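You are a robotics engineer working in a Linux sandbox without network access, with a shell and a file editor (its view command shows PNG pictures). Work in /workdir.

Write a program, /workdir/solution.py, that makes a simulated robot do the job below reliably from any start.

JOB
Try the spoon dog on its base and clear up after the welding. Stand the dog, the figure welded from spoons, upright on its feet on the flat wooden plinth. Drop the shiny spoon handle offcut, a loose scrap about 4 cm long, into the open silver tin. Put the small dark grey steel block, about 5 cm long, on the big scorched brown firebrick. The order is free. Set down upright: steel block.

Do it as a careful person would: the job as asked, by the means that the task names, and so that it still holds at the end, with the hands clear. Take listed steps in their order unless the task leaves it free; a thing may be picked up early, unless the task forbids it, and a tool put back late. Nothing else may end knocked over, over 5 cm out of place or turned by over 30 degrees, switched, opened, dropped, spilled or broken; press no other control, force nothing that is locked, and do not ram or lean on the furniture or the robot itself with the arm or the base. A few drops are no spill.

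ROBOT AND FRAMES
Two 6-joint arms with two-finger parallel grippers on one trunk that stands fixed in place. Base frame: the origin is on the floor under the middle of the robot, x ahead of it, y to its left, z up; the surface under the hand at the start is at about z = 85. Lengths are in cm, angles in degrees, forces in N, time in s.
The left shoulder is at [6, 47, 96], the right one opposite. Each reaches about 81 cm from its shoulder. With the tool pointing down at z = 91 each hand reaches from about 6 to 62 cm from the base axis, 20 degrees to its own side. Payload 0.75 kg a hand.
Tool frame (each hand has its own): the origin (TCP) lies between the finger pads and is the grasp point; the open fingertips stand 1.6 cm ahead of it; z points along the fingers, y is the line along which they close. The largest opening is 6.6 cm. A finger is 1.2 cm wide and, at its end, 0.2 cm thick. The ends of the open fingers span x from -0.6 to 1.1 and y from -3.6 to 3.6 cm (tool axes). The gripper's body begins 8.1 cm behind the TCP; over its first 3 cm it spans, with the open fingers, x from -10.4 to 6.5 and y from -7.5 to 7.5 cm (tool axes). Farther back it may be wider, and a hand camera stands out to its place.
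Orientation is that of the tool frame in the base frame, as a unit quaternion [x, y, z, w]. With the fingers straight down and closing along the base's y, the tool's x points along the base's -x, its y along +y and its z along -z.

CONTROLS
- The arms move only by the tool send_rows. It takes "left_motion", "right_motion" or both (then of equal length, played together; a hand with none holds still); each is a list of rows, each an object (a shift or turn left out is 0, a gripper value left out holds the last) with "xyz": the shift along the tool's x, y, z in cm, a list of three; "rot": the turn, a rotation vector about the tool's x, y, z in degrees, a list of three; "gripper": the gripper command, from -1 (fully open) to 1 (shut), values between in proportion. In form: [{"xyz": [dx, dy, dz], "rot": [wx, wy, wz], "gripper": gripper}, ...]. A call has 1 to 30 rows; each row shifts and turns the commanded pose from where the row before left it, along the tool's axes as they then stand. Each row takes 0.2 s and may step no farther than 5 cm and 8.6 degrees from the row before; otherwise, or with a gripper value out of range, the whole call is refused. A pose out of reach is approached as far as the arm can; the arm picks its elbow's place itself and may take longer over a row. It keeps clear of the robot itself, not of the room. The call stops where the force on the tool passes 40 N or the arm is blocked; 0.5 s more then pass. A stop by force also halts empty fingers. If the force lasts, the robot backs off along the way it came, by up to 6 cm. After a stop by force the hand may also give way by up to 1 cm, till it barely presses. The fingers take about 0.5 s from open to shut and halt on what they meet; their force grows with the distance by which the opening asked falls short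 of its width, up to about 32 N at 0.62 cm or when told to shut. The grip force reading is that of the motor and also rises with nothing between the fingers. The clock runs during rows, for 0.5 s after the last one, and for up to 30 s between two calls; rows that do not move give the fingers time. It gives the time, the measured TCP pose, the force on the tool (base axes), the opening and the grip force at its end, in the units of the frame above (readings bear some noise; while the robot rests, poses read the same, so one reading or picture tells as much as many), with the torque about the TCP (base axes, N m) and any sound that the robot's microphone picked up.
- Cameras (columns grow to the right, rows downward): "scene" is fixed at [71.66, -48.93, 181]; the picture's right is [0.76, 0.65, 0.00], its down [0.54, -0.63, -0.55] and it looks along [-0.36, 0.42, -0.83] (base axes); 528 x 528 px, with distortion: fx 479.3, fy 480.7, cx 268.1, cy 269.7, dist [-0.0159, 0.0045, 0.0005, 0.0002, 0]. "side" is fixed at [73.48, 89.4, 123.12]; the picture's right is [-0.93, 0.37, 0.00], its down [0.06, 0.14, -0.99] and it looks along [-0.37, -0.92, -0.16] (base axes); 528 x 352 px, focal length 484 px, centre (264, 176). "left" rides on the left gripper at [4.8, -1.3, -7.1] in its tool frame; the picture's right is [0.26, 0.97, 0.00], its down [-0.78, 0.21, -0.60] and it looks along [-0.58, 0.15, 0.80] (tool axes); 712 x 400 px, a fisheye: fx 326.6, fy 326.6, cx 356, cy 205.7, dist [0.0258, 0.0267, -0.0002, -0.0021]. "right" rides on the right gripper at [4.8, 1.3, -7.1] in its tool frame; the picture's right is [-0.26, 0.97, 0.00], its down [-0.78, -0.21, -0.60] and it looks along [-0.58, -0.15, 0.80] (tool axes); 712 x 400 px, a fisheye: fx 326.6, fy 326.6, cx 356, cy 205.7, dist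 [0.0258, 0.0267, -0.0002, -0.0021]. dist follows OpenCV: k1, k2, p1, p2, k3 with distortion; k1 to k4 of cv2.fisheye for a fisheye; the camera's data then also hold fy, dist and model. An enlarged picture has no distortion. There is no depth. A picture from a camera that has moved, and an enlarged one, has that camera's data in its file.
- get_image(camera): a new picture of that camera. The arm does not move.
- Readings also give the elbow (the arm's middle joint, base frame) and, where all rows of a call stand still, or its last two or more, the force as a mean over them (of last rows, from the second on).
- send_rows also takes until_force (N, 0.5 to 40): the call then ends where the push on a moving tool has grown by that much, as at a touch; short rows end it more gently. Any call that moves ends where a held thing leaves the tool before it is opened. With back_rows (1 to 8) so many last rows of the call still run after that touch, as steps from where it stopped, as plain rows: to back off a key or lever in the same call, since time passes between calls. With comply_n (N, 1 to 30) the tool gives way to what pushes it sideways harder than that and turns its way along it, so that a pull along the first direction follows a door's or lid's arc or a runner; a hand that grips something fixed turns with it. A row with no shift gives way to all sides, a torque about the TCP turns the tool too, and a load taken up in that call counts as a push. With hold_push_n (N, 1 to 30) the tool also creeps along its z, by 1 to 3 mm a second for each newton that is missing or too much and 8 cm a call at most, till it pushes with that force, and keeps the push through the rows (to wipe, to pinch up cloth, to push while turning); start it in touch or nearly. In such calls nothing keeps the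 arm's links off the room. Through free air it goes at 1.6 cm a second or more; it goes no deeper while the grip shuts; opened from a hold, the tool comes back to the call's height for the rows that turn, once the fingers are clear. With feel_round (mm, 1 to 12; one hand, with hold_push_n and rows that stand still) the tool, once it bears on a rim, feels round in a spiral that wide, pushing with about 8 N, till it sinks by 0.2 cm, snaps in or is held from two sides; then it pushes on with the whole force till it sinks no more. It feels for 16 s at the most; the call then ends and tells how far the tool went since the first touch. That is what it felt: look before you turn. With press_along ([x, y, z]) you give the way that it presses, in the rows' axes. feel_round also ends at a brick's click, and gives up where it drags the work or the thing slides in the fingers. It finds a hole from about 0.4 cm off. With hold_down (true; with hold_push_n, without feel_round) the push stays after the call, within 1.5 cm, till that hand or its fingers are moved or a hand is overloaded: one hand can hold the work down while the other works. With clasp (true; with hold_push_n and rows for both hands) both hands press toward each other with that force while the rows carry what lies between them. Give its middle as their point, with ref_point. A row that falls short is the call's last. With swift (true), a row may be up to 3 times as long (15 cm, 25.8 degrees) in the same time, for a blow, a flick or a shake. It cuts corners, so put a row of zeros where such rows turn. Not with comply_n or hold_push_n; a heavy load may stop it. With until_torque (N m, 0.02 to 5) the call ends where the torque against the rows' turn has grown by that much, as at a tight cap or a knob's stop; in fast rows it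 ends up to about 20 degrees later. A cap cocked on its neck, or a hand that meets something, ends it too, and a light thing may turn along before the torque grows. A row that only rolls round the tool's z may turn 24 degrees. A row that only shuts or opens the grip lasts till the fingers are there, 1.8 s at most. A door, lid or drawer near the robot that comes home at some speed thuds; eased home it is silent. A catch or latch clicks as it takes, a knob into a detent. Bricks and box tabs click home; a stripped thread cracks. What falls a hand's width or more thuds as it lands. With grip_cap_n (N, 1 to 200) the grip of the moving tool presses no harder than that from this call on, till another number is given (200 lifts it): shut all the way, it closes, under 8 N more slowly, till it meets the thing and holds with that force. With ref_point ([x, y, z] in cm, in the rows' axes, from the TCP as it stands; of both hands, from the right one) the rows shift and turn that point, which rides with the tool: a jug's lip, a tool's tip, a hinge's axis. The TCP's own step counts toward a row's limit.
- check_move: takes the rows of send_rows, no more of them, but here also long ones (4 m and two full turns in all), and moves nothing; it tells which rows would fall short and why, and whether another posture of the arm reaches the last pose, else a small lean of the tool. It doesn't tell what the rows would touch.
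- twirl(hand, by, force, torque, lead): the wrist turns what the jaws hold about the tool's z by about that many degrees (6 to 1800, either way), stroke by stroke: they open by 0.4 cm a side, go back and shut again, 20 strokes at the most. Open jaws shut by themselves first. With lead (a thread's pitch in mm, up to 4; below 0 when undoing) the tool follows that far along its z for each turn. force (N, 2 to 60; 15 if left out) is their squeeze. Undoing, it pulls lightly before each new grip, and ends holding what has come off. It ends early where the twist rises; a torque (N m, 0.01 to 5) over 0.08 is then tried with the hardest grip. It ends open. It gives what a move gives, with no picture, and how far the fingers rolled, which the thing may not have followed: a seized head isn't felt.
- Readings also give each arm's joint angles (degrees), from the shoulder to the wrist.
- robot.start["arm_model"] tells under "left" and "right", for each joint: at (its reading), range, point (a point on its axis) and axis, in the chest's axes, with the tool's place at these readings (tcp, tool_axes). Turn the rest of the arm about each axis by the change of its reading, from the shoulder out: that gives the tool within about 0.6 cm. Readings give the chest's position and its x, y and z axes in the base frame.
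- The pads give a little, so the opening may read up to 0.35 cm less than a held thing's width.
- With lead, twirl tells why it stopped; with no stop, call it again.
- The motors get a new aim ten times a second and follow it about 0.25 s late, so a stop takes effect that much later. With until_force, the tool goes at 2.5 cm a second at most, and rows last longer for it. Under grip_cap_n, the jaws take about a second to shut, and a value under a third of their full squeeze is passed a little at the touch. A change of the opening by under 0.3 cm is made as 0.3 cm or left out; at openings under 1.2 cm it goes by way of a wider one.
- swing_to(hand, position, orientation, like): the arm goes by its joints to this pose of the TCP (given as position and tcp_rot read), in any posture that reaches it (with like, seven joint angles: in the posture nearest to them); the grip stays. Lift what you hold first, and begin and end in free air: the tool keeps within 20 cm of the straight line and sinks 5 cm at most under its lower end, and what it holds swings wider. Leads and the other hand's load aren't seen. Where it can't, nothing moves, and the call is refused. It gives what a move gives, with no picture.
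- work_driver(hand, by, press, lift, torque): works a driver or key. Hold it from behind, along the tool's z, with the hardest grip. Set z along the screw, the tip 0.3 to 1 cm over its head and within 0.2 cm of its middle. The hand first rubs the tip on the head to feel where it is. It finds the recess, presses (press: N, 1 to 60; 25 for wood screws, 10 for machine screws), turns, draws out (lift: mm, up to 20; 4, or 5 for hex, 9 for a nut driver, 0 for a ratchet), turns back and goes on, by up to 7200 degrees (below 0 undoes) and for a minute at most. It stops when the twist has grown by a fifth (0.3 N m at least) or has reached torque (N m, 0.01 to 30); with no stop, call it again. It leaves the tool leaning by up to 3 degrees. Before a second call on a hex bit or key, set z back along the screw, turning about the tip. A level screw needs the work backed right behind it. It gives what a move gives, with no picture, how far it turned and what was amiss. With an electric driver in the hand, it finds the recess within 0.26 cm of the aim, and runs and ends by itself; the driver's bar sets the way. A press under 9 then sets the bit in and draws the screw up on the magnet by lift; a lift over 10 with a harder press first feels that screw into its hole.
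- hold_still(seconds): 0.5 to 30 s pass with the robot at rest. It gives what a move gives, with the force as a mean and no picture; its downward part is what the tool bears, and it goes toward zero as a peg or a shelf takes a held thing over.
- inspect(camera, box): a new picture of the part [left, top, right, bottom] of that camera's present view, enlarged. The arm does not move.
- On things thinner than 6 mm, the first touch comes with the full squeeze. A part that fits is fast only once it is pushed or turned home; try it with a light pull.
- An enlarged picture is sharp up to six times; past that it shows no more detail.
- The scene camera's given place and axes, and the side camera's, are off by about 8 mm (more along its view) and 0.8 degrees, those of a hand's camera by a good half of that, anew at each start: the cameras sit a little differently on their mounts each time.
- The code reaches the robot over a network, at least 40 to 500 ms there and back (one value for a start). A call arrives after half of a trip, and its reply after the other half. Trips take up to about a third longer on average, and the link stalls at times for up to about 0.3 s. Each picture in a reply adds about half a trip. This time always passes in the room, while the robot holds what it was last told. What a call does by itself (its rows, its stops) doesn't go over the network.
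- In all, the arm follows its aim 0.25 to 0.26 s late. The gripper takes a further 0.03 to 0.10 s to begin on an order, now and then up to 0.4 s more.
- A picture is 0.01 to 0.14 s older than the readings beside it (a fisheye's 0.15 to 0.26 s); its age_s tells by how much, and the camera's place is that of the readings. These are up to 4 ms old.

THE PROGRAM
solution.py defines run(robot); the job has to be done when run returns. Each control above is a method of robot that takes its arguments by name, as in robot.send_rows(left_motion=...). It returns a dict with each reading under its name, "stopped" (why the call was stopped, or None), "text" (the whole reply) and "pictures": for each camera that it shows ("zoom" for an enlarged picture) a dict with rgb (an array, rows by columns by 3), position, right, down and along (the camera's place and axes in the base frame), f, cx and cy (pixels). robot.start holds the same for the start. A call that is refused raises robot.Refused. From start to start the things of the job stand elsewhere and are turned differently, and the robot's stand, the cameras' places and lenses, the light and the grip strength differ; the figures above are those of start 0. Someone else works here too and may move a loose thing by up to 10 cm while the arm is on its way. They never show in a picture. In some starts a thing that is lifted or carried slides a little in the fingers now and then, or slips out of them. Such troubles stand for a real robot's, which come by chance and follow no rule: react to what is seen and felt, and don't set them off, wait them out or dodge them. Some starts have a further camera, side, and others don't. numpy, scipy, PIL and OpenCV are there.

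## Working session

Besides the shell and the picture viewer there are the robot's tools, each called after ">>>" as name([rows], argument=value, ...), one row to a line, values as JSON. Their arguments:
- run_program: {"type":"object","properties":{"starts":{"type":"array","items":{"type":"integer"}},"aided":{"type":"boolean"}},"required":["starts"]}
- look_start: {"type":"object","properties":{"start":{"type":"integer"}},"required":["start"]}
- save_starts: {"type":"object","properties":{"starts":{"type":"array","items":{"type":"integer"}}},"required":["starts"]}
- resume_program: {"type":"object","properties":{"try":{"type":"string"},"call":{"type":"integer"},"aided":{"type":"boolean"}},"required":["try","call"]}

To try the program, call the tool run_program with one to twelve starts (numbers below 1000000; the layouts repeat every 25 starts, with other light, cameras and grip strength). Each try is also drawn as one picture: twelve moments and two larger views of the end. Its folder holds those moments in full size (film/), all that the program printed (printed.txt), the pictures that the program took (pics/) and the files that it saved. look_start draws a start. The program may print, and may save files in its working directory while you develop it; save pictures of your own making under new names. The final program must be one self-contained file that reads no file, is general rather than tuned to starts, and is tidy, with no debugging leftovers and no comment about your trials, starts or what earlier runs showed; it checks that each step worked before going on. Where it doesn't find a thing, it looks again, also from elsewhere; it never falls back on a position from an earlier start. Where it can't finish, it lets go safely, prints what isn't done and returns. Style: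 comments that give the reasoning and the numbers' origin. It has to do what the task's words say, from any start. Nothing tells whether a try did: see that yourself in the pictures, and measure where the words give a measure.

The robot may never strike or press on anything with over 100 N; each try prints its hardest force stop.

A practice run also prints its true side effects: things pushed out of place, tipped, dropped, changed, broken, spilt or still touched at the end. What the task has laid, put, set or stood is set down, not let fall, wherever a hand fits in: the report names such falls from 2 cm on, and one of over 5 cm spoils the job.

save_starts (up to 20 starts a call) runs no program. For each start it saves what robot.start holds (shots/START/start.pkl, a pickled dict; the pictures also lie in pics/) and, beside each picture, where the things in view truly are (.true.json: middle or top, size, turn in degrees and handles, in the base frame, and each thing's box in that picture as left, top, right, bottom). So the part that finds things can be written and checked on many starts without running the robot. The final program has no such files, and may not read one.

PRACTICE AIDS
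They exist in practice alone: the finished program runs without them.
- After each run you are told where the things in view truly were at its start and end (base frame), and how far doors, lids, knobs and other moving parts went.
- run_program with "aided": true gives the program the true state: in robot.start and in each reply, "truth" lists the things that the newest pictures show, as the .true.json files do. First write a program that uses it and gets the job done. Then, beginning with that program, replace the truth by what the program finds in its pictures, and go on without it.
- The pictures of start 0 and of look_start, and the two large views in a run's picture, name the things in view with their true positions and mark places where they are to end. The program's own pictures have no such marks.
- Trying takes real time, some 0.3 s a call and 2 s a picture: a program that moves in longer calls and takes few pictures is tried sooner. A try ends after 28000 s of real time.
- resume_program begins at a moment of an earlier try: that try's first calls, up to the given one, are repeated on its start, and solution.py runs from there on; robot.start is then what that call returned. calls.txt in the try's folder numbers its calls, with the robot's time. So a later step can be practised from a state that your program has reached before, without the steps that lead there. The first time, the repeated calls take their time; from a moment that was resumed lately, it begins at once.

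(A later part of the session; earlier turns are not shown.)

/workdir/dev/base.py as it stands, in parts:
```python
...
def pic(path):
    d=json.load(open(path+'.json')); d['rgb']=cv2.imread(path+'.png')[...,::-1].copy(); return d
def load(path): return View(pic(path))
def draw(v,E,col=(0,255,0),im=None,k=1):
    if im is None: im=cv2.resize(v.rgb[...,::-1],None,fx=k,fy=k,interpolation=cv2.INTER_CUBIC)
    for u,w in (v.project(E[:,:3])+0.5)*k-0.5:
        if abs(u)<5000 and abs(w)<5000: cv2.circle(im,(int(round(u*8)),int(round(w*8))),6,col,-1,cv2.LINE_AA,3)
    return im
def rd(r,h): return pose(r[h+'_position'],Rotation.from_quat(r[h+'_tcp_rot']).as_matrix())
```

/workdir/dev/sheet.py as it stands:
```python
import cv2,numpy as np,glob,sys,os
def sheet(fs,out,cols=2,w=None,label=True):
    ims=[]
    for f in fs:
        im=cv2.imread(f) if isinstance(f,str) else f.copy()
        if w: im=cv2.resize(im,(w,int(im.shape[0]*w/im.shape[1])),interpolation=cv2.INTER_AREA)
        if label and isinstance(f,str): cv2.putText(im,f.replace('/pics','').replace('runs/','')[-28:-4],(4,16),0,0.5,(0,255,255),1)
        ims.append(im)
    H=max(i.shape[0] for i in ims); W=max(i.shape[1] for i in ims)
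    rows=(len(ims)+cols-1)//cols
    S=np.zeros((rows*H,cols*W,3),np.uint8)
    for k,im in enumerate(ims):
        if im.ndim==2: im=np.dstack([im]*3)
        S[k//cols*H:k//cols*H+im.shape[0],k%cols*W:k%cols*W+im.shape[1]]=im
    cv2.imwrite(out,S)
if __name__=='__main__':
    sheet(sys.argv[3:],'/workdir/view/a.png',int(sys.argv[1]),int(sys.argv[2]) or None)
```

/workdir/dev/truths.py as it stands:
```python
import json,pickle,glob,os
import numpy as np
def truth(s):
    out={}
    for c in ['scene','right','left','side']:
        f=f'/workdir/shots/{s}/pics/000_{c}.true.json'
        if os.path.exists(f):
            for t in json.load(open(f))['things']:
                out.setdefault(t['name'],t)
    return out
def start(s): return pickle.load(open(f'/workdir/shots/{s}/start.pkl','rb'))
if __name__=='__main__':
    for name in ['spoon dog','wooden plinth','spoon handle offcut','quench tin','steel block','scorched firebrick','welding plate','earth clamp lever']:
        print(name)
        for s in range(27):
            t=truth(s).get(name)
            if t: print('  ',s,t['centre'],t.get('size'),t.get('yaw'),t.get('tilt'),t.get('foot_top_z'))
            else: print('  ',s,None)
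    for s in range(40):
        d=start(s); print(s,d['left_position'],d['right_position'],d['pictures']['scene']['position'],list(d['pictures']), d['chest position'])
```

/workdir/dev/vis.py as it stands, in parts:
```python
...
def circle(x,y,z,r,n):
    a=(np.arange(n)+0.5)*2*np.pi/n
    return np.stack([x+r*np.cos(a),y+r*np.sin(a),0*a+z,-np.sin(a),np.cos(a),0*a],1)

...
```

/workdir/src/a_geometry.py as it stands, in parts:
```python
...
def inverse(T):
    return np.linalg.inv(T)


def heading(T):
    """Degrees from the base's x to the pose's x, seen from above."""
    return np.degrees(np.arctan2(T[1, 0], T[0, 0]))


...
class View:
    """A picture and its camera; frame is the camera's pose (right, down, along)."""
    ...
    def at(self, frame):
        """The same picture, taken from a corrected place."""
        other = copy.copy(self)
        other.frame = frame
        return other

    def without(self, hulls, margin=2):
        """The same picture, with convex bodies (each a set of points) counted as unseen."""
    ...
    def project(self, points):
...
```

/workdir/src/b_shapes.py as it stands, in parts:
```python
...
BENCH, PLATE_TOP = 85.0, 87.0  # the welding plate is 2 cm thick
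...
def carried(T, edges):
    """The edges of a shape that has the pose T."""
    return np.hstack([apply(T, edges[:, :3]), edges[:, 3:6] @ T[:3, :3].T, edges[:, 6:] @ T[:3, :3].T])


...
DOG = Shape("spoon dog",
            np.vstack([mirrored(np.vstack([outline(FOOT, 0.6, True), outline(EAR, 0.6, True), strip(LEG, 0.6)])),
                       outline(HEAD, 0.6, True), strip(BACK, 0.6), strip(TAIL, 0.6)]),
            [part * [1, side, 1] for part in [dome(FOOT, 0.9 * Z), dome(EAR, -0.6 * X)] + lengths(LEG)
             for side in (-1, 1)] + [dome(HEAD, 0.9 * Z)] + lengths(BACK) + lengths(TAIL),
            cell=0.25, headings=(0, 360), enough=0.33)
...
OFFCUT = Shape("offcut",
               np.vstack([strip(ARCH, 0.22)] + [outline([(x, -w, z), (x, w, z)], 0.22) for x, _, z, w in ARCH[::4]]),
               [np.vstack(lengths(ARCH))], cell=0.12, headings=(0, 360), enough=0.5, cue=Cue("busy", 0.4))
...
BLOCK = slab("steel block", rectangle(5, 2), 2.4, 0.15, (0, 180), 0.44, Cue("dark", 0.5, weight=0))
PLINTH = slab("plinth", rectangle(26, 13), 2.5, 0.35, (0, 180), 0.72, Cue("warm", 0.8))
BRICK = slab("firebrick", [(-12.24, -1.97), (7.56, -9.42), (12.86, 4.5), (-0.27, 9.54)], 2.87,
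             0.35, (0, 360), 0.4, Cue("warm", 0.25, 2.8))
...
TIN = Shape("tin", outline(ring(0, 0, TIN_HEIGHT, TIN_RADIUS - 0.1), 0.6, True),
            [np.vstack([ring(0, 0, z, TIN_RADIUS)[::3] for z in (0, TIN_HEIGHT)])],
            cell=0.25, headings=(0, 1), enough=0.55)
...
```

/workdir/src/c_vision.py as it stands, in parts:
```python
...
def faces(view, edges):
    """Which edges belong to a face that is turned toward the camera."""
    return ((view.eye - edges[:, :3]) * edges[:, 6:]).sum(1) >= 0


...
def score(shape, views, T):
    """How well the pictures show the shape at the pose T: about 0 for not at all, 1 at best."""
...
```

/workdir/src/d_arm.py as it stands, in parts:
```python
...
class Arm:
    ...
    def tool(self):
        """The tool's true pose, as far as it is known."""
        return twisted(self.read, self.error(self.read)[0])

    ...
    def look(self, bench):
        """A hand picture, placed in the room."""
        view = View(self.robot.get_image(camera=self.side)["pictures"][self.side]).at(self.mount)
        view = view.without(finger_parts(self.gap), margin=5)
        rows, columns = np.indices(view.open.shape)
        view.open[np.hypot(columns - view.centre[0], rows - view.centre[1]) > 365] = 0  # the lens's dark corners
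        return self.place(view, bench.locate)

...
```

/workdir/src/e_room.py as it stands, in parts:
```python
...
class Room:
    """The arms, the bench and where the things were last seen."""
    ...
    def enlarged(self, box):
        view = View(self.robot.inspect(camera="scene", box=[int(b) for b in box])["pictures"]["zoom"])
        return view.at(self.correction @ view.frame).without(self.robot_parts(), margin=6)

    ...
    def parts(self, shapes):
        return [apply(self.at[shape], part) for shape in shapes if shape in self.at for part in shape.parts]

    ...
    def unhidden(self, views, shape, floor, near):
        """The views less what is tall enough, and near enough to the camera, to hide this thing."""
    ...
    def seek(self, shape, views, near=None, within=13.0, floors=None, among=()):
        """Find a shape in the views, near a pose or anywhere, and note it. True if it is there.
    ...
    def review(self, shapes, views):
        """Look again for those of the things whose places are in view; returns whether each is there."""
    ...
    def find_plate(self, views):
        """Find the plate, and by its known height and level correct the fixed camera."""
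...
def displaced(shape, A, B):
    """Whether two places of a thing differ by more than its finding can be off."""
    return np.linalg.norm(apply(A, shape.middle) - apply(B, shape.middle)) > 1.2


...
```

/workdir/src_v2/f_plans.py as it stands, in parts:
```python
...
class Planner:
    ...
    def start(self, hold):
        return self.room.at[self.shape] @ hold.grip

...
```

```bash
cd /workdir && cat src/d_arm.py; head -30 runs/032_start1009/calls.txt; cat runs/032_start1009/pics/021_left.json
```

```text
# ---------------------------------------------------------------------- arms
# Link lengths and the elbow's set-off are those of robot.start["arm_model"].

UPPER_ARM, FOREARM, HAND, SET_OFF = 30.58, 30.0, 20.0, 11.23
FULL_GAP = 6.6
TOOL_AXES = np.column_stack([-Z, Y, X])  # the tool's axes in those of the last link
DOWN = np.column_stack([-X, Y, -Z])


def forward(shoulder, q):
    """Tool pose, and a point on and the axis of each joint, at the angles q (degrees)."""
    swing = turn(Z, q[0])
    elbow = shoulder + swing @ turn(Y, q[1] + SET_OFF) @ Z * UPPER_ARM
    fore = swing @ turn(Y, q[1] + q[2] - 90)
    wrist = elbow + fore[:, 0] * FOREARM
    rolled = fore @ turn(X, q[3])
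    last = rolled @ turn(Y, q[4]) @ turn(X, q[5])
    points = np.array([shoulder, shoulder, elbow, wrist, wrist, wrist])
    axes = np.array([Z, swing[:, 1], swing[:, 1], fore[:, 0], rolled[:, 1], last[:, 0]])
    return pose(wrist + last[:, 0] * HAND, last @ TOOL_AXES), points, axes


def joint_angles(shoulder, T):
    """The elbow-up posture for a tool pose, or for many; out of reach, the arm is left straight."""
    d = T[..., :3, 3] - HAND * T[..., :3, 2] - shoulder
    span = np.linalg.norm(d, axis=-1)
    upper, fore = (np.arccos(np.clip((a * a + span * span - b * b) / (2 * a * span), -1, 1))
                   for a, b in ((UPPER_ARM, FOREARM), (FOREARM, UPPER_ARM)))
    swing, lean = np.arctan2(d[..., 1], d[..., 0]), np.arccos(d[..., 2] / span)
    side = np.stack([-np.sin(swing), np.cos(swing), 0 * swing], -1)
    ahead = np.sin(lean + fore)[..., None] * np.cross(side, Z) + np.cos(lean + fore)[..., None] * Z
    M = np.stack([ahead, side, np.cross(ahead, side)], -2) @ T[..., :3, :3] @ TOOL_AXES.T
    q = [swing, lean - upper, upper + fore, np.arctan2(M[..., 1, 0], -M[..., 2, 0]),
         np.arccos(M[..., 0, 0].clip(-1, 1)), np.arctan2(M[..., 0, 1], M[..., 0, 2])]
    return np.degrees(np.stack(q, -1)) + [0, -SET_OFF, SET_OFF, 0, 0, 0]


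def joint_twists(shoulder, q):
    """Columns: the tool's twist per radian of each joint."""
    T, points, axes = forward(shoulder, q)
    return np.hstack([np.cross(axes, T[:3, 3] - points), axes]).T


def pointing(azimuth, tilt):
    """Tool axes: fingers down, swung out toward the azimuth by tilt, closing level."""
    return turn(Z, azimuth) @ turn(Y, -tilt) @ DOWN


class Arm:
    """One arm, moved in the room's frame.

    The tool lies off its readings much as if each joint were read a few degrees wrong.
    Each hand picture that matches the bench measures that error; the offsets of the
    joints, and of the arm's foot in the room, are fitted to those measurements, with most
    weight on the ones made in a like posture.
    """

    OFFSETS = np.r_[np.radians([1.5, 2, 2, 3, 3, 3]), 1.8, 1.8, 0.4]  # their likely size
    # The joints' ranges less 7 degrees or more. Under 32 degrees the elbow is nearly straight, and
    # under 15 the wrist's two rolls line up and would have to spin.
    LOWEST, HIGHEST = np.array([(-115, 115), (-70, 62), (32, 160), (-160, 160), (15, 119), (-166, 166)]).T
    # Degrees by which each joint stays behind its order, fitted to small moves to and fro and
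    # cut by a tenth against overshoot. The shoulder's share, and its sag, grow per cm of reach.
    STICK = np.array([0.1, 0.23, 0.34, 0.12, 0.2, 0.15])
    STICK_MORE, SAG = np.outer([0.0145, 0.033], np.eye(6)[1])

    def __init__(self, robot, side):
        self.robot, self.side, self.sign = robot, side, 1 if side == "left" else -1
        self.shoulder = np.array([6.0, 47.0 * self.sign, 96.0])
        self.foot, self.bias = self.shoulder, np.zeros(6)  # the shoulder in the room's frame; the joints' offsets
        self.home = pose((24, 47 * self.sign, 114), DOWN)
        self.measured, self.located = [], False
        self.ways = np.zeros(6)  # the sense in which each joint last moved
        self.note(robot.start)
        self.order, self.bearing = self.read, None  # bearing: where the tool would be if nothing held it up
        self.mount = self.find_mount(View(robot.start["pictures"][side]))

    def note(self, reply):
        """Keep this arm's readings from a reply."""
        self.read = pose(reply[self.side + "_position"],
                         Rotation.from_quat(reply[self.side + "_tcp_rot"]).as_matrix())
        self.gap, self.squeeze = reply[self.side + "_finger_gap"], reply[self.side + "_grip_force"]

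    def find_mount(self, view):
        """The camera's pose in the tool frame. It sits up to 1 cm off; the fingers show how."""
        x, told = np.zeros(6), inverse(self.read) @ view.frame
        for reach, finest in ((1.0, 0.2), (0.4, 0.025)):
            x = fit_edges(lambda x: [(view.at(twisted(told, x)), finger_edges(self.gap))],
                          x, [0.4] * 3 + [0.008] * 3, reach, finest)
        return twisted(told, x)

    def error(self, read):
        """The twist from a read pose to the true one, its covariance, and the fitted offsets."""
        q = joint_angles(self.shoulder, read)
        H, b = np.diag(self.OFFSETS ** -2.0), np.zeros(9)
        for then, A, twist, doubt in self.measured:
            # Play and sag: a fifth of a degree a joint on the spot, more in other postures.
            loose = np.radians(0.2 + 0.012 * np.linalg.norm(q - then)) * A[:, :6]
            weighted = np.linalg.solve(doubt + loose @ loose.T + 1e-3 * A[:, 6:] @ A[:, 6:].T, A).T
            H, b = H + weighted @ A, b + weighted @ twist
        A, offsets = self.slopes(q), np.linalg.solve(H, b)
        return A @ offsets, A @ np.linalg.solve(H, A.T), offsets

    def slopes(self, q):
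        """The tool's twist for each of the nine offsets."""
        return np.hstack([joint_twists(self.shoulder, q), np.eye(6, 3)])

    @property
    def tool(self):
        """The tool's true pose, as far as it is known."""
        return twisted(self.read, self.error(self.read)[0])

    def reading_for(self, T):
        """What the arm reads when the tool truly has the pose T."""
        read = T
        for _ in range(3):
            read = twisted(T, -self.error(read)[0])
        return read

    def posture(self, T):
        return joint_angles(self.foot, T)

    def slack(self, T):
        """Degrees left to the nearest joint limit at the tool pose (or poses) T."""
        q = self.posture(T) - self.bias
        return np.minimum(q - self.LOWEST, self.HIGHEST - q).min(-1)

    def send(self, rows):
        """Play the rows. Two still rows at the end let the arm, 0.25 s late, come to rest."""
        rows = rows + [{}, {}]
        for first in range(0, len(rows), 30):
            reply = self.robot.send_rows(**{self.side + "_motion": rows[first:first + 30]})
            self.note(reply)
            self.reply = reply
            if reply["stopped"] or "out of reach" in reply["text"]:
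                return False
        return True

    def aim(self, q):
        """The pose to order so that the joints, moving their present ways, stop at the angles q."""
        reach = np.hypot(*(forward(self.shoulder, q)[1][3] - self.shoulder)[:2])
        return forward(self.shoulder, q + self.ways * (self.STICK + reach * self.STICK_MORE) - reach * self.SAG)[0]

    def steps(self, order):
        """The rows that take the ordered pose on to a new one, within a row's 5 cm and 8.6 degrees."""
        rows = []
        for step in line(self.order, order, 4.9, 8.4):
            twist, self.order = twist_between(np.eye(4), inverse(self.order) @ step), step
            rows.append({"xyz": twist[:3].tolist(), "rot": np.degrees(twist[3:]).tolist()})
        return rows

    def follow(self, poses, pace=3.0):
        """Move through the poses at pace cm a row. False if the arm was stopped.

        Rows are steps of the ordered pose. In free air that is ahead of the tool by what the
        joints stick and sag; while the tool bears on something it has to be remembered.
        """
        read, rows = self.bearing if self.bearing is not None else self.read, []
        q = joint_angles(self.shoulder, read)
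        self.order, self.bearing = self.aim(q), None
        for T in poses:
            for read in line(read, self.reading_for(T), pace, min(7.0, 2.5 * pace)):
                q, before = joint_angles(self.shoulder, read).clip(self.LOWEST - 6, self.HIGHEST + 6), q
                self.ways = np.clip(self.ways + (q - before) / 0.04, -1, 1)
                rows += self.steps(self.aim(q))
        return self.send(rows)

    def move(self, T, within=0.3, pace=2.0, tries=4):
        """Go straight to T, and on by what friction in the joints leaves over."""
        for _ in range(tries):
            if not self.follow([T], pace):
                return False
            distance, angle = apart(self.tool, T)
            if distance < within and angle < 8 * within:
                break
        return True

    def press(self, T, force):
        """Go to T, and sink on from there until the tool bears on something with that force.

        Friction swamps the force readings, but the soft joints are a spring: 14 N a cm at
        45 cm from the shoulder, stiffer nearer in. So the force shows as staying behind.
        """
        depth = max(0.3, force / 14 * (np.hypot(*(T[:3, 3] - self.foot)[:2]) / 45) ** 2)
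        for _ in range(3):
            self.follow([shifted(T, -depth * Z)], 0.15)
            self.bearing = self.reading_for(shifted(T, -depth * Z))
            short = self.tool[2, 3] - T[2, 3]
            if short > -0.25 * depth:
                break
            T = shifted(T, short * Z)

    def relax(self):
        """Stop pressing: order the pose that the tool has. Friction then keeps the joints still."""
        self.ways, self.bearing = np.zeros(6), None
        self.send(self.steps(self.aim(joint_angles(self.shoulder, self.read))))

    def open_to(self, gap):
        self.send([{"gripper": float(np.clip(1 - 2 * gap / FULL_GAP, -1, 1))}, {}])

    def shut(self):
        """Shut in one go: orders in small steps leave the grip slack."""
        self.send([{"gripper": 1}, {}])

    @property
    def holding(self):
        """Empty fingers shut to 0; the thinnest thing, the dog's back, leaves 0.2 cm."""
        return self.gap > 0.1 and self.squeeze > 8

    def look(self, bench):
        """A hand picture, placed in the room."""
        view = View(self.robot.get_image(camera=self.side)["pictures"][self.side]).at(self.mount)
        view = view.without(finger_parts(self.gap), margin=5)
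        rows, columns = np.indices(view.open.shape)
        view.open[np.hypot(columns - view.centre[0], rows - view.centre[1]) > 365] = 0  # the lens's dark corners
        return self.place(view, bench.locate)

    def place(self, view, locate):
        """Put a hand picture where locate finds that it was taken, and learn the arm's error from that."""
        twist, doubt, _ = self.error(self.read)
        tool = twisted(self.read, twist)
        found = locate(view, self.mount, tool, doubt + np.diag([0.4] * 3 + [0.02] * 3) ** 2)  # plus play
        self.located = found is not None
        self.debug = tool, found
        if found:
            tool, doubt = found
            q = joint_angles(self.shoulder, self.read)
            self.measured.append((q, self.slopes(q), twist_between(self.read, tool), doubt))
            offsets = self.error(self.read)[2]
            self.foot, self.bias = self.shoulder + offsets[6:], np.degrees(offsets[:6])
        return view.at(tool @ self.mount)
1 1.8 s send_rows
2 3.5 s send_rows
3 3.9 s inspect
4 4.6 s inspect
5 5.2 s inspect
6 5.7 s inspect
7 6.3 s inspect
8 16.0 s send_rows
9 16.4 s get_image
10 22.8 s send_rows
11 26.2 s send_rows
12 26.7 s get_image
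13 58.8 s send_rows
14 66.5 s send_rows
15 68.0 s send_rows
16 68.4 s get_image
17 69.2 s inspect
18 73.2 s send_rows
19 73.6 s get_image
20 74.4 s inspect
21 77.9 s send_rows
22 78.3 s get_image
23 79.1 s inspect
24 81.7 s send_rows
25 86.5 s send_rows
26 87.0 s get_image
27 87.7 s inspect
28 90.5 s send_rows
29 93.3 s send_rows
30 93.8 s get_image
{"position": [31.78, 24.51, 98.19], "right": [0.2709, 0.2697, 0.924], "down": [-0.8728, -0.3362, 0.354], "along": [0.4062, -0.9023, 0.1443], "f": 326.6, "cx": 356.0, "cy": 205.7, "fy": 326.6, "dist": [0.0258, 0.0267, -0.0002, -0.0021], "model": "fisheye", "age_s": 0.231}
```

```bash
cd /workdir && cat src/a_geometry.py; cat dev/base.py; cat dev/q7.py; cat runs/033_start1009/out.txt | cut -c1-170 | head -60
```

```text
"""Stand the spoon dog on its plinth, put the steel block on the firebrick, drop the offcut into the tin.

Things are found by matching their known outlines with the edges in the pictures. The arms'
readings are too rough for a dog whose back is 8 mm wide, so each hand picture is matched with
a map of the bench's stains, which tells where the hand really is. A planner picks the order,
the arm, the hold and the place for each thing. Every step is checked, by sight or by the
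fingers' gap, and what has been moved, has slid or has fallen is sought and planned for anew.
"""

import copy
from collections import namedtuple
from functools import partial
from itertools import permutations, product

import cv2
import numpy as np
from scipy.sparse import csr_matrix
from scipy.sparse.csgraph import dijkstra
from scipy.spatial import ConvexHull, cKDTree
from scipy.spatial.transform import Rotation


# ------------------------------------------------------------------ geometry
# Lengths are in cm. A pose is a 4 x 4 matrix. A "twist" is a small shift and a
# small turn (rotation vector, radians) along the base's axes.

X, Y, Z = np.eye(3)


def unit(v):
    return v / np.linalg.norm(v, axis=-1, keepdims=True).clip(1e-9)


def turn(axis, degrees):
    return cv2.Rodrigues(np.radians(degrees) * np.asarray(axis, float))[0]


def pose(position=(0, 0, 0), axes=np.eye(3)):
    T = np.eye(4)
    T[:3, :3], T[:3, 3] = axes, position
    return T


def shifted(T, shift):
    return pose(T[:3, 3] + shift, T[:3, :3])


def apply(T, points):
    return np.asarray(points, float) @ T[:3, :3].T + T[:3, 3]


def inverse(T):
    return np.linalg.inv(T)


def heading(T):
    """Degrees from the base's x to the pose's x, seen from above."""
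    return np.degrees(np.arctan2(T[1, 0], T[0, 0]))


def lean(T):
    """Degrees by which the pose's z is off the vertical."""
    return np.degrees(np.arccos(min(T[2, 2], 1)))


def twisted(T, twist):
    """The pose T, turned about its own origin and shifted."""
    return pose(T[:3, 3] + twist[:3], cv2.Rodrigues(np.array(twist[3:], float))[0] @ T[:3, :3])


def twist_between(A, B):
    """The twist that takes pose A to pose B."""
    return np.r_[B[:3, 3] - A[:3, 3], Rotation.from_matrix(B[:3, :3] @ A[:3, :3].T).as_rotvec()]


def apart(A, B):
    """Distance (cm) and angle (degrees) between two poses."""
    twist = twist_between(A, B)
    return np.linalg.norm(twist[:3]), np.degrees(np.linalg.norm(twist[3:]))


def line(A, B, step=1.0, degrees=3.0):
    """Poses along the straight way from A (left out) to B."""
    distance, angle = apart(A, B)
    count = int(max(1, np.ceil(distance / step), np.ceil(angle / degrees)))
    twist = twist_between(A, B)
    return [twisted(A, twist * (k + 1) / count) for k in range(count)]


class View:
    """A picture and its camera; frame is the camera's pose (right, down, along)."""

    def __init__(self, picture):
        self.rgb = np.ascontiguousarray(picture["rgb"])
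        u, _, vt = np.linalg.svd(np.column_stack([picture[k] for k in ("right", "down", "along")]))
        self.frame = pose(picture["position"], u @ vt)
        self.focal = np.array([picture["f"], picture.get("fy", picture["f"])], float)
        self.centre = np.array([picture["cx"], picture["cy"]], float)
        self.lens = picture.get("model")
        self.dist = np.array(picture.get("dist", np.zeros(5)), float)
        # The tone has two channels, brightness and warmth (red over blue). In logarithms a
        # contrast is the same in light and in shade; the 30 keeps the grain of the blacks
        # from counting. Warmth is faint and grainy, so it is doubled and smoothed more.
        logs = np.log(self.rgb.astype(np.float32) + 30)
        self.tone = np.dstack([cv2.GaussianBlur(logs.mean(2), (0, 0), 0.7),
                               cv2.GaussianBlur(2 * (logs[..., 0] - logs[..., 2]), (0, 0), 1.3)])
        self.open = np.ones(self.rgb.shape[:2], np.uint8)  # 0 where the robot hides the room
        self.shrunk = {}

    @property
    def eye(self):
        return self.frame[:3, 3]

    def at(self, frame):
        """The same picture, taken from a corrected place."""
        other = copy.copy(self)
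        other.frame = frame
        return other

    def without(self, hulls, margin=2):
        """The same picture, with convex bodies (each a set of points) counted as unseen."""
        other = copy.copy(self)
        hidden = np.zeros_like(self.open)
        for points in hulls:
            cv2.fillConvexPoly(hidden, cv2.convexHull(self.project(points).astype(np.int32)), 1)
        other.open = self.open & (1 - cv2.dilate(hidden, np.ones((2 * margin + 1,) * 2)))
        return other

    def project(self, points):
        q = (np.asarray(points, float) - self.eye) @ self.frame[:3, :3]
        k = self.dist  # OpenCV's lens models, held in check far outside the picture
        if self.lens == "fisheye":
            r = np.hypot(q[..., 0], q[..., 1]) + 1e-9
            angle = np.arctan2(r, q[..., 2])
            a2 = np.minimum(angle, 1.5) ** 2
            xy = q[..., :2] * (angle * (1 + a2 * (k[0] + a2 * (k[1] + a2 * (k[2] + a2 * k[3])))) / r)[..., None]
        else:
            xy = q[..., :2] / np.maximum(q[..., 2:], 1e-3)
            if self.lens == "radial":
                x, y = xy[..., 0], xy[..., 1]
                r2 = np.minimum(x * x + y * y, 1.5)
                gain = 1 + r2 * (k[0] + r2 * (k[1] + r2 * k[4]))
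                xy = np.stack([x * gain + 2 * k[2] * x * y + k[3] * (r2 + 2 * x * x),
                               y * gain + 2 * k[3] * x * y + k[2] * (r2 + 2 * y * y)], -1)
        return (xy * self.focal + self.centre).clip(-1e4, 1e4)

    def sample(self, image, uv):
        """Values of a picture-sized array at the pixels uv (0 outside the picture)."""
        flat = uv.reshape(-1, uv.shape[-2], 2).astype(np.float32)
        values = cv2.remap(image, flat[..., 0], flat[..., 1], cv2.INTER_LINEAR)
        return values.reshape(uv.shape[:-1] + image.shape[2:])

    def shows(self, uv):
        """Whether the pixels lie in the picture, off its blurred border, and are not hidden."""
        height, width = self.open.shape
        within = (uv > 4).all(-1) & (uv[..., 0] < width - 5) & (uv[..., 1] < height - 5)
        return within & (self.sample(self.open, uv) > 0)
import sys,json,pickle,glob,time,os
sys.path.insert(0,'/workdir/dev')
for f in sorted(glob.glob('/workdir/src/*.py')): exec(compile(open(f).read(),f,'exec'))
from sheet import sheet
from truths import truth,start
np.set_printoptions(precision=2,suppress=True,linewidth=170)
def pic(path):
    d=json.load(open(path+'.json')); d['rgb']=cv2.imread(path+'.png')[...,::-1].copy(); return d
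def load(path): return View(pic(path))
def draw(v,E,col=(0,255,0),im=None,k=1):
    if im is None: im=cv2.resize(v.rgb[...,::-1],None,fx=k,fy=k,interpolation=cv2.INTER_CUBIC)
    for u,w in (v.project(E[:,:3])+0.5)*k-0.5:
        if abs(u)<5000 and abs(w)<5000: cv2.circle(im,(int(round(u*8)),int(round(w*8))),6,col,-1,cv2.LINE_AA,3)
    return im
def rd(r,h): return pose(r[h+'_position'],Rotation.from_quat(r[h+'_tcp_rot']).as_matrix())
# draw the fitted shape on both views of seek/fingers records: q7.py SHAPE run:call ...
from recs import *
ims=[]; shape=eval(sys.argv[1]); S=int(os.environ.get('S',420))
for spec in sys.argv[2:]:
    d,n=spec.split(':'); run=Run(d)
    r=[r for r in run.rec if r[0] in('seek','fingers') and r[1]==shape.name and max(p[0] for p in r[2])==int(n)][0]
    T=r[5] if r[0]=='fingers' else (r[5].get(shape.name) if r[7] else run.true(shape,r[6]))
    views=run.views(r[2]); views=[v for v in views if v.shows(v.project(apply(T,shape.body))).mean()>.2]
    for v in views[-int(os.environ.get('N',2)):]:
        im=v.rgb[...,::-1].copy(); im[v.open==0]=(im[v.open==0]*.7+np.array([0,0,50])).astype(np.uint8)
        E=carried(T,shape.edges); E=E[faces(v,E)]; uv=v.project(E[:,:3]); u=uv.clip(0,v.open.shape[::-1]); c=(u.min(0)+u.max(0))/2; rad=max(30,np.ptp(u,axis=0).max()*(1.5 if shape.small else .55)); k=S/(2*rad)
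        M=np.array([[k,0,S/2-k*c[0]],[0,k,S/2-k*c[1]]]); im=cv2.warpAffine(im,M,(S,S),flags=cv2.INTER_CUBIC)
        for u in uv@M[:,:2].T+M[:,2]: cv2.circle(im,tuple(u.astype(int)),1,(0,255,0),-1)
        cv2.putText(im,f'{spec[4:]} {score(shape,[v],T):.2f}',(4,16),0,.5,(0,255,255),1); ims.append(im)
C=int(os.environ.get('C',3))
while len(ims)%C: ims.append(ims[0]*0)
cv2.imwrite('../view/a.png',np.vstack([np.hstack(ims[i:i+C]) for i in range(0,len(ims),C)]))
[7] plate [np.float64(0.71), np.float64(0.32)]
[7]   seek tin True 0.95 2nd 0.4 [65.92 14.07 85.  ] 1  | true [66.8 12.7 90.7] yaw -82 tilt 0
[7]   seek spoon dog True 0.53 2nd 0.15 [42.73 13.94 87.  ] 29  | true [43.6 12.8 96.2] yaw 28 tilt 0
[7]   seek plinth True 0.96 2nd 0.57 [38.72 -7.13 87.  ] 166  | true [39.5 -8.3 88.2] yaw 166 tilt 0
[7]   seek firebrick True 0.68 2nd 0.5 [40.72 32.95 87.  ] 0  | true [41.9 31.8 88.5] yaw 0 tilt 0
[8] travel right True [ 20.  -3. 113.] [51, 53] left 0.4 gap 6.59
[9]  look right (484, 568) [-1.4   1.81  0.12] [ 2.4  0.2 -1.7]
[10] travel right True [ 24. -47. 114.] [52, 54] left 0.4 gap 6.59
[11] travel left True [ 21.  27. 113.] [23, 24] left 0.1 gap 6.59
[12]  look left (369, 423) [-0.72  1.44  0.17] [ 1.   0.6 -1.7]
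[12]   seek steel block True 0.62 2nd 0.14 [24.51 27.03 86.99] 118  | true [25.5 25.9 88.2] yaw 117 tilt 0
[12]   seek offcut True 0.52 2nd 0.37 [29.38 35.72 87.  ] 70  | true [30.4 34.5 87.5] yaw 68 tilt 6
[12] ORDER ['spoon dog', 'offcut', 'steel block']
[12] PLAN spoon dog left dir-60 camhead dip3 cost 5.8 RELAY [36.04 -3.86 99.38]
[13]  open [ 20.69  28.08 113.28]
[15] travel left True [ 35.  18. 100.] [46, 46, 52, 56] left 0.4 gap 3.58
[16]  look left (49, 56) [-0.34  0.27 -0.04] [ 0.7 -0.7  0.1]
[17]   seek spoon dog True 0.57 2nd 0.16 [42.71 13.96 87.02] 29  | true [43.6 12.8 96.2] yaw 28 tilt 0
[18]  move True left [-0.01 -0.1   0.01] 0.7
[20]   seek spoon dog True 0.58 2nd 0.09 [42.74 13.94 87.  ] 29  | true [43.6 12.8 96.2] yaw 28 tilt 0
[21]  move True left [-0.03 -0.07  0.12] 0.1
[23]   seek spoon dog True 0.57 2nd 0.1 [42.71 13.92 87.01] 29  | true [43.6 12.8 96.2] yaw 28 tilt 0
[24]  shut gap 0.22 32.8
[25] travel left True [ 36.  -4. 102.] [41] left 0.3 gap 0.22
[26]  look left (48, 51) NO FIX
[27]   in fingers 0.62 [38.85 -3.54 92.24] pitch -8.3 roll 0.2 chg [-0.1  -0.05  0.2 ] [-0.4  0.9 -0.6] | true [ 38.5  -5.1 101.1] yaw 15 tilt 9
[28]  move True left [ 0.16 -0.01 -0.07] 0.3
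[29]  open [ 36.    -4.06 100.74]
[30]  look left (48, 51) NO FIX
[31]   in fingers 0.64 [39.07 -3.93 90.22] pitch -3.6 roll -0.4 chg [ 0.28 -0.14 -0.19] [-0.4  2.1  0.4] | true [39.4 -5.1 99.3] yaw 16 tilt 4
[33]  look left (48, 51) NO FIX
[34]   in fingers 0.63 [38.4  -3.98 89.61] pitch 0.4 roll -0.1 chg [-0.05  0.13 -0.05] [0.3 0.4 0.4] | true [39.3 -5.1 98.7] yaw 16 tilt 0
[35]  open [35.91 -4.03 99.58]
[36]  open [35.91 -4.03 99.57]
[38]  look left (48, 51) NO FIX
[39]   seek spoon dog True 0.62 2nd 0.27 [38.56 -3.95 89.5 ] 16  | true [39.3 -5.1 98.7] yaw 16 tilt 0
[39] PLAN offcut left az-0 roll-9 tilt-0 cost 6.7 last [ 65.12  14.8  100.38]
[40]  open [ 31.05   0.8  101.57]
[42] travel left True [28. 36. 96.] [None, None, None, 63] left 0.1 gap 2.3
[44]   seek offcut True 0.59 2nd 0.32 [29.41 35.69 87.  ] 68  | true [30.4 34.5 87.5] yaw 68 tilt 6
[45]  move True left [-0.02  0.08  0.23] 0.6
[47]   seek offcut True 0.61 2nd 0.34 [29.42 35.67 87.  ] 68  | true [30.4 34.5 87.5] yaw 68 tilt 6
[48]  move True left [-0.   -0.01 -0.01] 0.6
[50]   seek offcut True 0.59 2nd 0.36 [29.42 35.69 87.  ] 69  | true [30.4 34.5 87.5] yaw 68 tilt 6
[51]  shut gap 1.02 33.6
[53] travel left True [ 65.  15. 100.] [248, 282, 254, 250] left 0.4 gap 1.02
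[54]  look left (266, 292) [-0.09  0.3  -0.13] [ 0.2 -0.1  0. ]
[55]   in fingers 0.53 [66.47 12.83 99.39] pitch 66.8 roll -18.5 chg [-0.75 -0.03 -0.5 ] [ 0.3 33.6  1. ] | true [66.6 12.7 99.7] yaw 102 tilt 49
[56]    SOUND ['heard: thud'] []
[56]  open [ 64.84  14.75 100.34]
[58]   in fingers 0.07 NONE | true [66.7 13.2 85.9] yaw 95 tilt 167
[59]  open [ 64.9   14.72 100.36]
[60] PLAN steel block left az180 roll0 tilt-0 cost 1.9 last [43.   33.46 92.19]
[61]  open [ 60.01  17.55 105.33]
[63] travel left True [25. 27. 96.] [52, 61, 65, 51] left 0.6 gap 5.02
[65]   seek firebrick True 0.59 2nd 0.32 [40.12 33.39 87.01] -1  | true [41.9 31.8 88.5] yaw 0 tilt 0
[65]   seek steel block True 0.63 2nd 0.25 [24.51 26.98 87.  ] 118  | true [25.5 25.9 88.2] yaw 117 tilt 0
[67]  move True left [-0.1   0.   -0.05] 0.5
[69]   seek steel block True 0.61 2nd 0.24 [24.5 27.  87. ] 118  | true [25.5 25.9 88.2] yaw 117 tilt 0
[71]  move True left [ 0.05 -0.01 -0.05] 0.2
```

```bash
cd /workdir/dev && cat > q20.py <<'E'
# brick fit errors over logged runs, relative to first fit
from recs import *
rows=[]
for d in sorted(glob.glob('/workdir/runs/03[013]_start*')+glob.glob('/workdir/runs/02[67]_start*')):
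    if not os.path.exists(d+'/rec.pkl'): continue
    rec=pickle.load(open(d+'/rec.pkl','rb'))
    out=[]; first=None
    for r in rec:
        if r[0]=='seek' and r[1]==sys.argv[1] and r[7] and r[6]:
            T=r[5][sys.argv[1]]; c=np.array(r[6]['centre'])
            if first is None: first=(T,c)
            e=(T[:2,3]-first[0][:2,3])-(c-first[1])[:2]
            out.append((max(p[0] for p in r[2]),np.hypot(*e)))
    print(os.path.basename(d),' '.join(f'{n}:{e:.1f}' for n,e in out if e>.45),'of',len(out))
E
python3 q20.py firebrick; S=520 C=3 N=2 python3 q7.py BRICK 033_start1009:7 033_start1009:65
```

```text
026_start104  of 10
026_start105  of 9
026_start110  of 9
026_start112  of 13
026_start113  of 10
026_start115  of 10
026_start116  of 13
026_start118  of 9
026_start119  of 30
026_start120  of 11
026_start122  of 12
026_start123  of 10
027_start101  of 10
027_start103  of 9
027_start108  of 12
027_start112  of 10
027_start119  of 11
027_start124  of 10
030_start202  of 10
030_start203  of 9
030_start204  of 10
030_start206  of 9
030_start209  of 12
030_start210  of 9
030_start211  of 13
030_start214  of 11
031_start210  of 9
031_start211  of 9
031_start215  of 9
031_start217  of 10
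031_start218  of 11
031_start219  of 9
031_start221  of 9
031_start222  of 10
033_start1004  of 9
033_start1009 65:0.8 of 9
```

View /workdir/view/a.png

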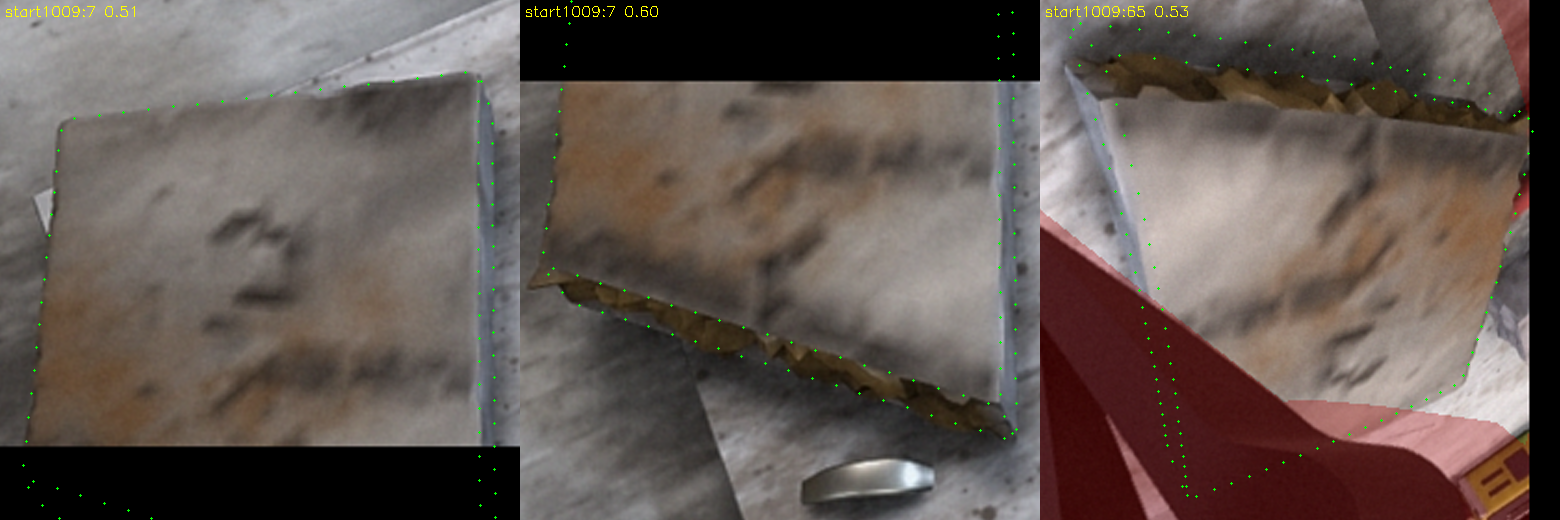

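```bash
cd /workdir/dev && cat ../runs/032_start1009/calls.txt | awk '{printf "%s:%s ", $1, substr($4,1,3)}'; echo; cat > replay.py <<'E'
# vision-only replay of an unlogged run from its pictures
from base import *
S0=start(0)
class Fake:
    def __init__(s,d):
        s.d='/workdir/runs/'+d+'/pics/'
        s.files=sorted(f[:-4] for f in glob.glob(s.d+'*.png') if not os.path.basename(f).startswith('000'))
        s.told={h:inverse(rd(S0,h))@View(S0['pictures'][h]).frame for h in('left','right')}
        s.start={'pictures':{k:pic(s.d+'000_'+k) for k in('scene','left','right')}}
        for h in('left','right'):
            T=View(s.start['pictures'][h]).frame@inverse(s.told[h])
            s.start.update({h+'_position':T[:3,3],h+'_tcp_rot':Rotation.from_matrix(T[:3,:3]).as_quat(),h+'_finger_gap':6.59,h+'_grip_force':0})
    def file(s,n): return [f for f in s.files if int(os.path.basename(f)[:3])==n][0]
    def get_image(s,camera): return {'pictures':{camera:pic(s.file(s.next))}}
    def inspect(s,camera,box): return {'pictures':{'zoom':pic(s.file(s.next))}}
def hand(room,n,gap):
    f=room.robot.file(n); side=f.split('_')[-1]; arm=room.arms[side=='right']; room.robot.next=n
    arm.read=load(f).frame@inverse(room.robot.told[side]); arm.gap=gap
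    v=arm.look(room.bench); v.n=n; return arm,v
def zoom(room,n):
    room.robot.next=n; v=room.enlarged([0,0,1,1]); v.n=n; return v
def survey(d):
    R=Fake(d); room=Room(R); nums=[(int(os.path.basename(f)[:3]),f.split('_')[-1]) for f in R.files]
    k=[i for i,(n,t) in enumerate(nums) if t!='zoom'][0]
    for a in room.arms: a.read=a.home
    views=room.find_plate([zoom(room,n) for n,_ in nums[:k]])
    for shape, floor in ((TIN, BENCH), (DOG, PLATE_TOP), (PLINTH, PLATE_TOP), (BRICK, PLATE_TOP)): room.seek(shape, views, floors=[floor])
    room.bench.draw([view.without(room.parts(room.at)) for view in views])
    for n,_ in nums[k:k+2]: views.append(hand(room,n,6.59)[1])
    room.arms[1].read=room.arms[1].home
    for shape in (BLOCK,OFFCUT): room.seek(shape,views,floors=[PLATE_TOP])
    return room,nums[k+2:]
def crops(items,S=400,C=4,k0=1.5):
    ims=[]
    for v,shape,T,label in items:
        im=v.rgb[...,::-1].copy(); im[v.open==0]=(im[v.open==0]*.7+np.array([0,0,50])).astype(np.uint8)
        E=carried(T,shape.edges); E=E[faces(v,E)]; uv=v.project(E[:,:3]); u=uv.clip(0,v.open.shape[::-1]); c=(u.min(0)+u.max(0))/2; rad=max(20,np.ptp(u,axis=0).max()*(k0 if shape.small else .6)); k=S/(2*rad)
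        M=np.array([[k,0,S/2-k*c[0]],[0,k,S/2-k*c[1]]]); im=cv2.warpAffine(im,M,(S,S),flags=cv2.INTER_CUBIC)
        for u in uv@M[:,:2].T+M[:,2]: cv2.circle(im,tuple(u.astype(int)),1,(0,255,0),-1)
        cv2.putText(im,f'{label} {score(shape,[v],T):.2f}',(4,16),0,.5,(0,255,255),1); ims.append(im)
    while len(ims)%C: ims.append(ims[0]*0)
    cv2.imwrite('../view/a.png',np.vstack([np.hstack(ims[i:i+C]) for i in range(0,len(ims),C)]))
E
cat > q21.py <<'E'
from replay import *
room,nums=survey('032_start1009'); T0=room.at[BRICK]; print(T0[:3,3],heading(T0))
items=[]
for (n,a),(m,b) in zip(nums[::2],nums[1::2]):
    if a=='zoom': break
    gap=3.6 if n<55 else 2.3
    arm,h=hand(room,n,gap); z=zoom(room,m)
    before=room.at[BRICK]
    seen=room.review(room.at,[z,h]); T=room.at[BRICK]
    print(n,arm.located,arm.tool[:3,3],seen.get(BRICK),T[:3,3]-T0[:3,3],round(heading(T)), 'MOVED' if displaced(BRICK,before,T) else '', 'score fit',round(score(BRICK,room.unhidden([z,h],BRICK,87,T),T),2),'true',round(score(BRICK,room.unhidden([z,h],BRICK,87,T),T0),2),[round(score(BRICK,[v],U),2) for v in (z,h) for U in (T,T0)])
    if np.linalg.norm(T[:3,3]-T0[:3,3])>1: items+=[(z,BRICK,T,m),(h,BRICK,T,n)]
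crops(items[:8])
E
python3 q21.py
```

```text
1:sen 2:sen 3:ins 4:ins 5:ins 6:ins 7:ins 8:sen 9:get 10:sen 11:sen 12:get 13:sen 14:sen 15:sen 16:get 17:ins 18:sen 19:get 20:ins 21:sen 22:get 23:ins 24:sen 25:sen 26:get 27:ins 28:sen 29:sen 30:get 31:ins 32:sen 33:get 34:ins 35:sen 36:sen 37:sen 38:get 39:ins 40:sen 41:sen 42:get 43:ins 44:sen 45:get 46:ins 47:sen 48:sen 49:sen 50:sen 51:get 52:ins 53:sen 54:sen 55:sen 56:sen 57:get 58:ins 59:sen 60:sen 61:sen 62:sen 63:get 64:ins 65:sen 66:sen 67:sen 68:sen 69:get 70:ins 71:sen 72:sen 73:get 74:ins 75:sen 76:get 77:ins 78:sen 79:sen 80:get 81:ins 82:sen 83:sen 84:sen 85:sen 86:sen 87:sen 88:sen 89:get 90:ins 91:sen 92:sen 93:get 94:ins 95:sen 96:get 97:ins 98:sen 99:sen 100:sen 101:sen 102:sen 103:sen 104:sen 105:sen 106:get 107:ins 108:sen 109:get 110:ins 111:sen 112:get 113:ins 114:sen 115:sen 116:sen 117:get 118:ins 119:sen 120:get 121:ins 122:sen 123:sen 124:sen 125:ins 126:ins 127:ins 128:ins 129:ins 
[40.72 32.94 87.  ] 0.4831346775265229
21 True [35.   18.04 99.76] True [ 0.01 -0.04 -0.  ] 1  score fit 0.66 true 0.65 [np.float64(0.66), np.float64(0.65), 0.0, 0.0]
25 True [38.79 15.6  97.15] True [ 0.09  0.32 -0.  ] 1  score fit 0.37 true 0.32 [np.float64(0.37), np.float64(0.32), 0.0, 0.0]
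28 True [41.32 13.88 96.97] True [-0.04  0.03 -0.  ] 0  score fit 0.35 true 0.35 [np.float64(0.35), np.float64(0.35), 0.0, 0.0]
34 False [ 36.07  -3.74 101.69] None [-0.04  0.03 -0.  ] 0  score fit 0.0 true 0.0 [0.0, 0.0, 0.0, 0.0]
39 False [ 36.12  -3.99 100.55] None [-0.04  0.03 -0.  ] 0  score fit 0.0 true 0.0 [0.0, 0.0, 0.0, 0.0]
43 False [36.   -4.08 99.77] None [-0.04  0.03 -0.  ] 0  score fit 0.0 true 0.0 [0.0, 0.0, 0.0, 0.0]
49 False [ 31.1    0.67 101.69] None [-0.04  0.03 -0.  ] 0  score fit 0.0 true 0.0 [0.0, 0.0, 0.0, 0.0]
55 True [24.53 26.59 96.23] True [-0.88  0.37 -0.  ] 1  score fit 0.55 true 0.55 [np.float64(0.11), np.float64(0.17), np.float64(0.54), np.float64(0.49)]
58 True [24.74 26.62 92.59] True [-0.01  0.05  0.  ] 1  score fit 0.39 true 0.38 [np.float64(0.25), np.float64(0.25), np.float64(0.14), np.float64(0.13)]
66 True [25.39 24.85 95.96] True [ 0.02  0.04 -0.  ] 1  score fit 0.64 true 0.63 [np.float64(0.17), np.float64(0.17), np.float64(0.59), np.float64(0.58)]
74 True [23.63 28.56 96.03] True [0.02 0.04 0.  ] 1  score fit 0.43 true 0.41 [np.float64(0.33), np.float64(0.33), np.float64(0.29), np.float64(0.28)]
82 True [26.23 23.1  95.4 ] True [ 0.02  0.04 -0.  ] 1  score fit 0.62 true 0.61 [np.float64(0.22), np.float64(0.22), np.float64(0.48), np.float64(0.47)]
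89 True [24.5  26.85 95.99] True [-0.91  0.39 -0.  ] 0  score fit 0.55 true 0.53 [np.float64(0.11), np.float64(0.17), np.float64(0.53), np.float64(0.46)]
93 True [24.63 26.61 92.18] True [-0.01  0.05  0.  ] 1  score fit 0.41 true 0.4 [np.float64(0.26), np.float64(0.26), np.float64(0.14), np.float64(0.14)]
97 True [24.61 26.75 89.35] True [-0.01  0.06  0.  ] 1  score fit 0.36 true 0.36 [np.float64(0.32), np.float64(0.32), np.float64(0.04), np.float64(0.04)]
101 True [43.05 33.49 93.51] True [-0.01  0.03 -0.01] 0  score fit 0.63 true 0.62 [np.float64(0.6), np.float64(0.59), np.float64(0.33), np.float64(0.33)]
111 True [42.57 33.37 99.07] True [ 0.    0.03 -0.01] 0  score fit 0.63 true 0.63 [np.float64(0.65), np.float64(0.65), np.float64(0.34), np.float64(0.34)]
116 True [29.61 36.42 95.77] True [-0.07  0.06 -0.01] 0  score fit 0.7 true 0.71 [np.float64(0.58), np.float64(0.58), np.float64(0.13), np.float64(0.15)]
119 True [29.7  36.22 92.07] True [-0.11  0.   -0.01] 1  score fit 0.57 true 0.59 [np.float64(0.47), np.float64(0.47), np.float64(0.1), np.float64(0.12)]
131 True [28.47 36.76 95.8 ] True [-0.01  0.02 -0.01] 1  score fit 0.75 true 0.74 [np.float64(0.62), np.float64(0.61), np.float64(0.37), np.float64(0.38)]
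134 True [29.14 36.45 91.99] True [-0.02  0.01 -0.  ] 1  score fit 0.69 true 0.7 [np.float64(0.6), np.float64(0.62), np.float64(0.17), np.float64(0.17)]
137 True [29.41 36.34 88.86] True [-0.01 -0.11 -0.  ] 2  score fit 0.64 true 0.64 [np.float64(0.55), np.float64(0.5), np.float64(0.1), np.float64(0.13)]
143 True [ 64.86  14.86 100.24] None [-0.01 -0.11 -0.  ] 2  score fit 0.06 true 0.06 [np.float64(0.06), np.float64(0.06), 0.0, 0.0]
146 True [ 64.94  14.81 100.3 ] None [-0.01 -0.11 -0.  ] 2  score fit 0.06 true 0.06 [np.float64(0.06), np.float64(0.06), 0.0, 0.0]Traceback (most recent call last):
  File "/workdir/dev/q21.py", line 12, in <module>
    crops(items[:8])
    ~~~~~^^^^^^^^^^^
  File "/workdir/dev/replay.py", line 42, in crops
    cv2.imwrite('../view/a.png',np.vstack([np.hstack(ims[i:i+C]) for i in range(0,len(ims),C)]))
                                ~~~~~~~~~^^^^^^^^^^^^^^^^^^^^^^^^^^^^^^^^^^^^^^^^^^^^^^^^^^^^^^
    return _nx.concatenate(arrs, 0, dtype=dtype, casting=casting)
           ~~~~~~~~~~~~~~~^^^^^^^^^^^^^^^^^^^^^^^^^^^^^^^^^^^^^^^
ValueError: need at least one array to concatenate
```

```bash
cd /workdir/dev && sed -n 104,120p ../runs/032_start1009/calls.txt | tr '\n' ';'; ls ../runs/032_start1009/film; python3 - <<'E'
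import cv2,numpy as np
d='../runs/032_start1009/pics/'
a=[cv2.imread(d+n+'.png') for n in('119_left','134_left')]; b=[cv2.resize(cv2.imread(d+n+'.png'),(712,712)) for n in('120_zoom','135_zoom')]
cv2.imwrite('../view/a.png',np.vstack([np.hstack(a),np.hstack(b)]))
E
```

```text
104 332.1 s send_rows;105 334.1 s send_rows;106 334.5 s get_image;107 335.5 s inspect;108 339.3 s send_rows;109 339.7 s get_image;110 340.6 s inspect;111 344.0 s send_rows;112 344.4 s get_image;113 345.2 s inspect;114 347.7 s send_rows;115 356.0 s send_rows;116 359.6 s send_rows;117 359.9 s get_image;118 361.1 s inspect;119 363.9 s send_rows;120 364.3 s get_image;00_0s.png
01_23s.png
02_66s.png
03_87s.png
04_101s.png
05_139s.png
06_168s.png
07_205s.png
08_248s.png
09_298s.png
10_332s.png
11_380s.png
```

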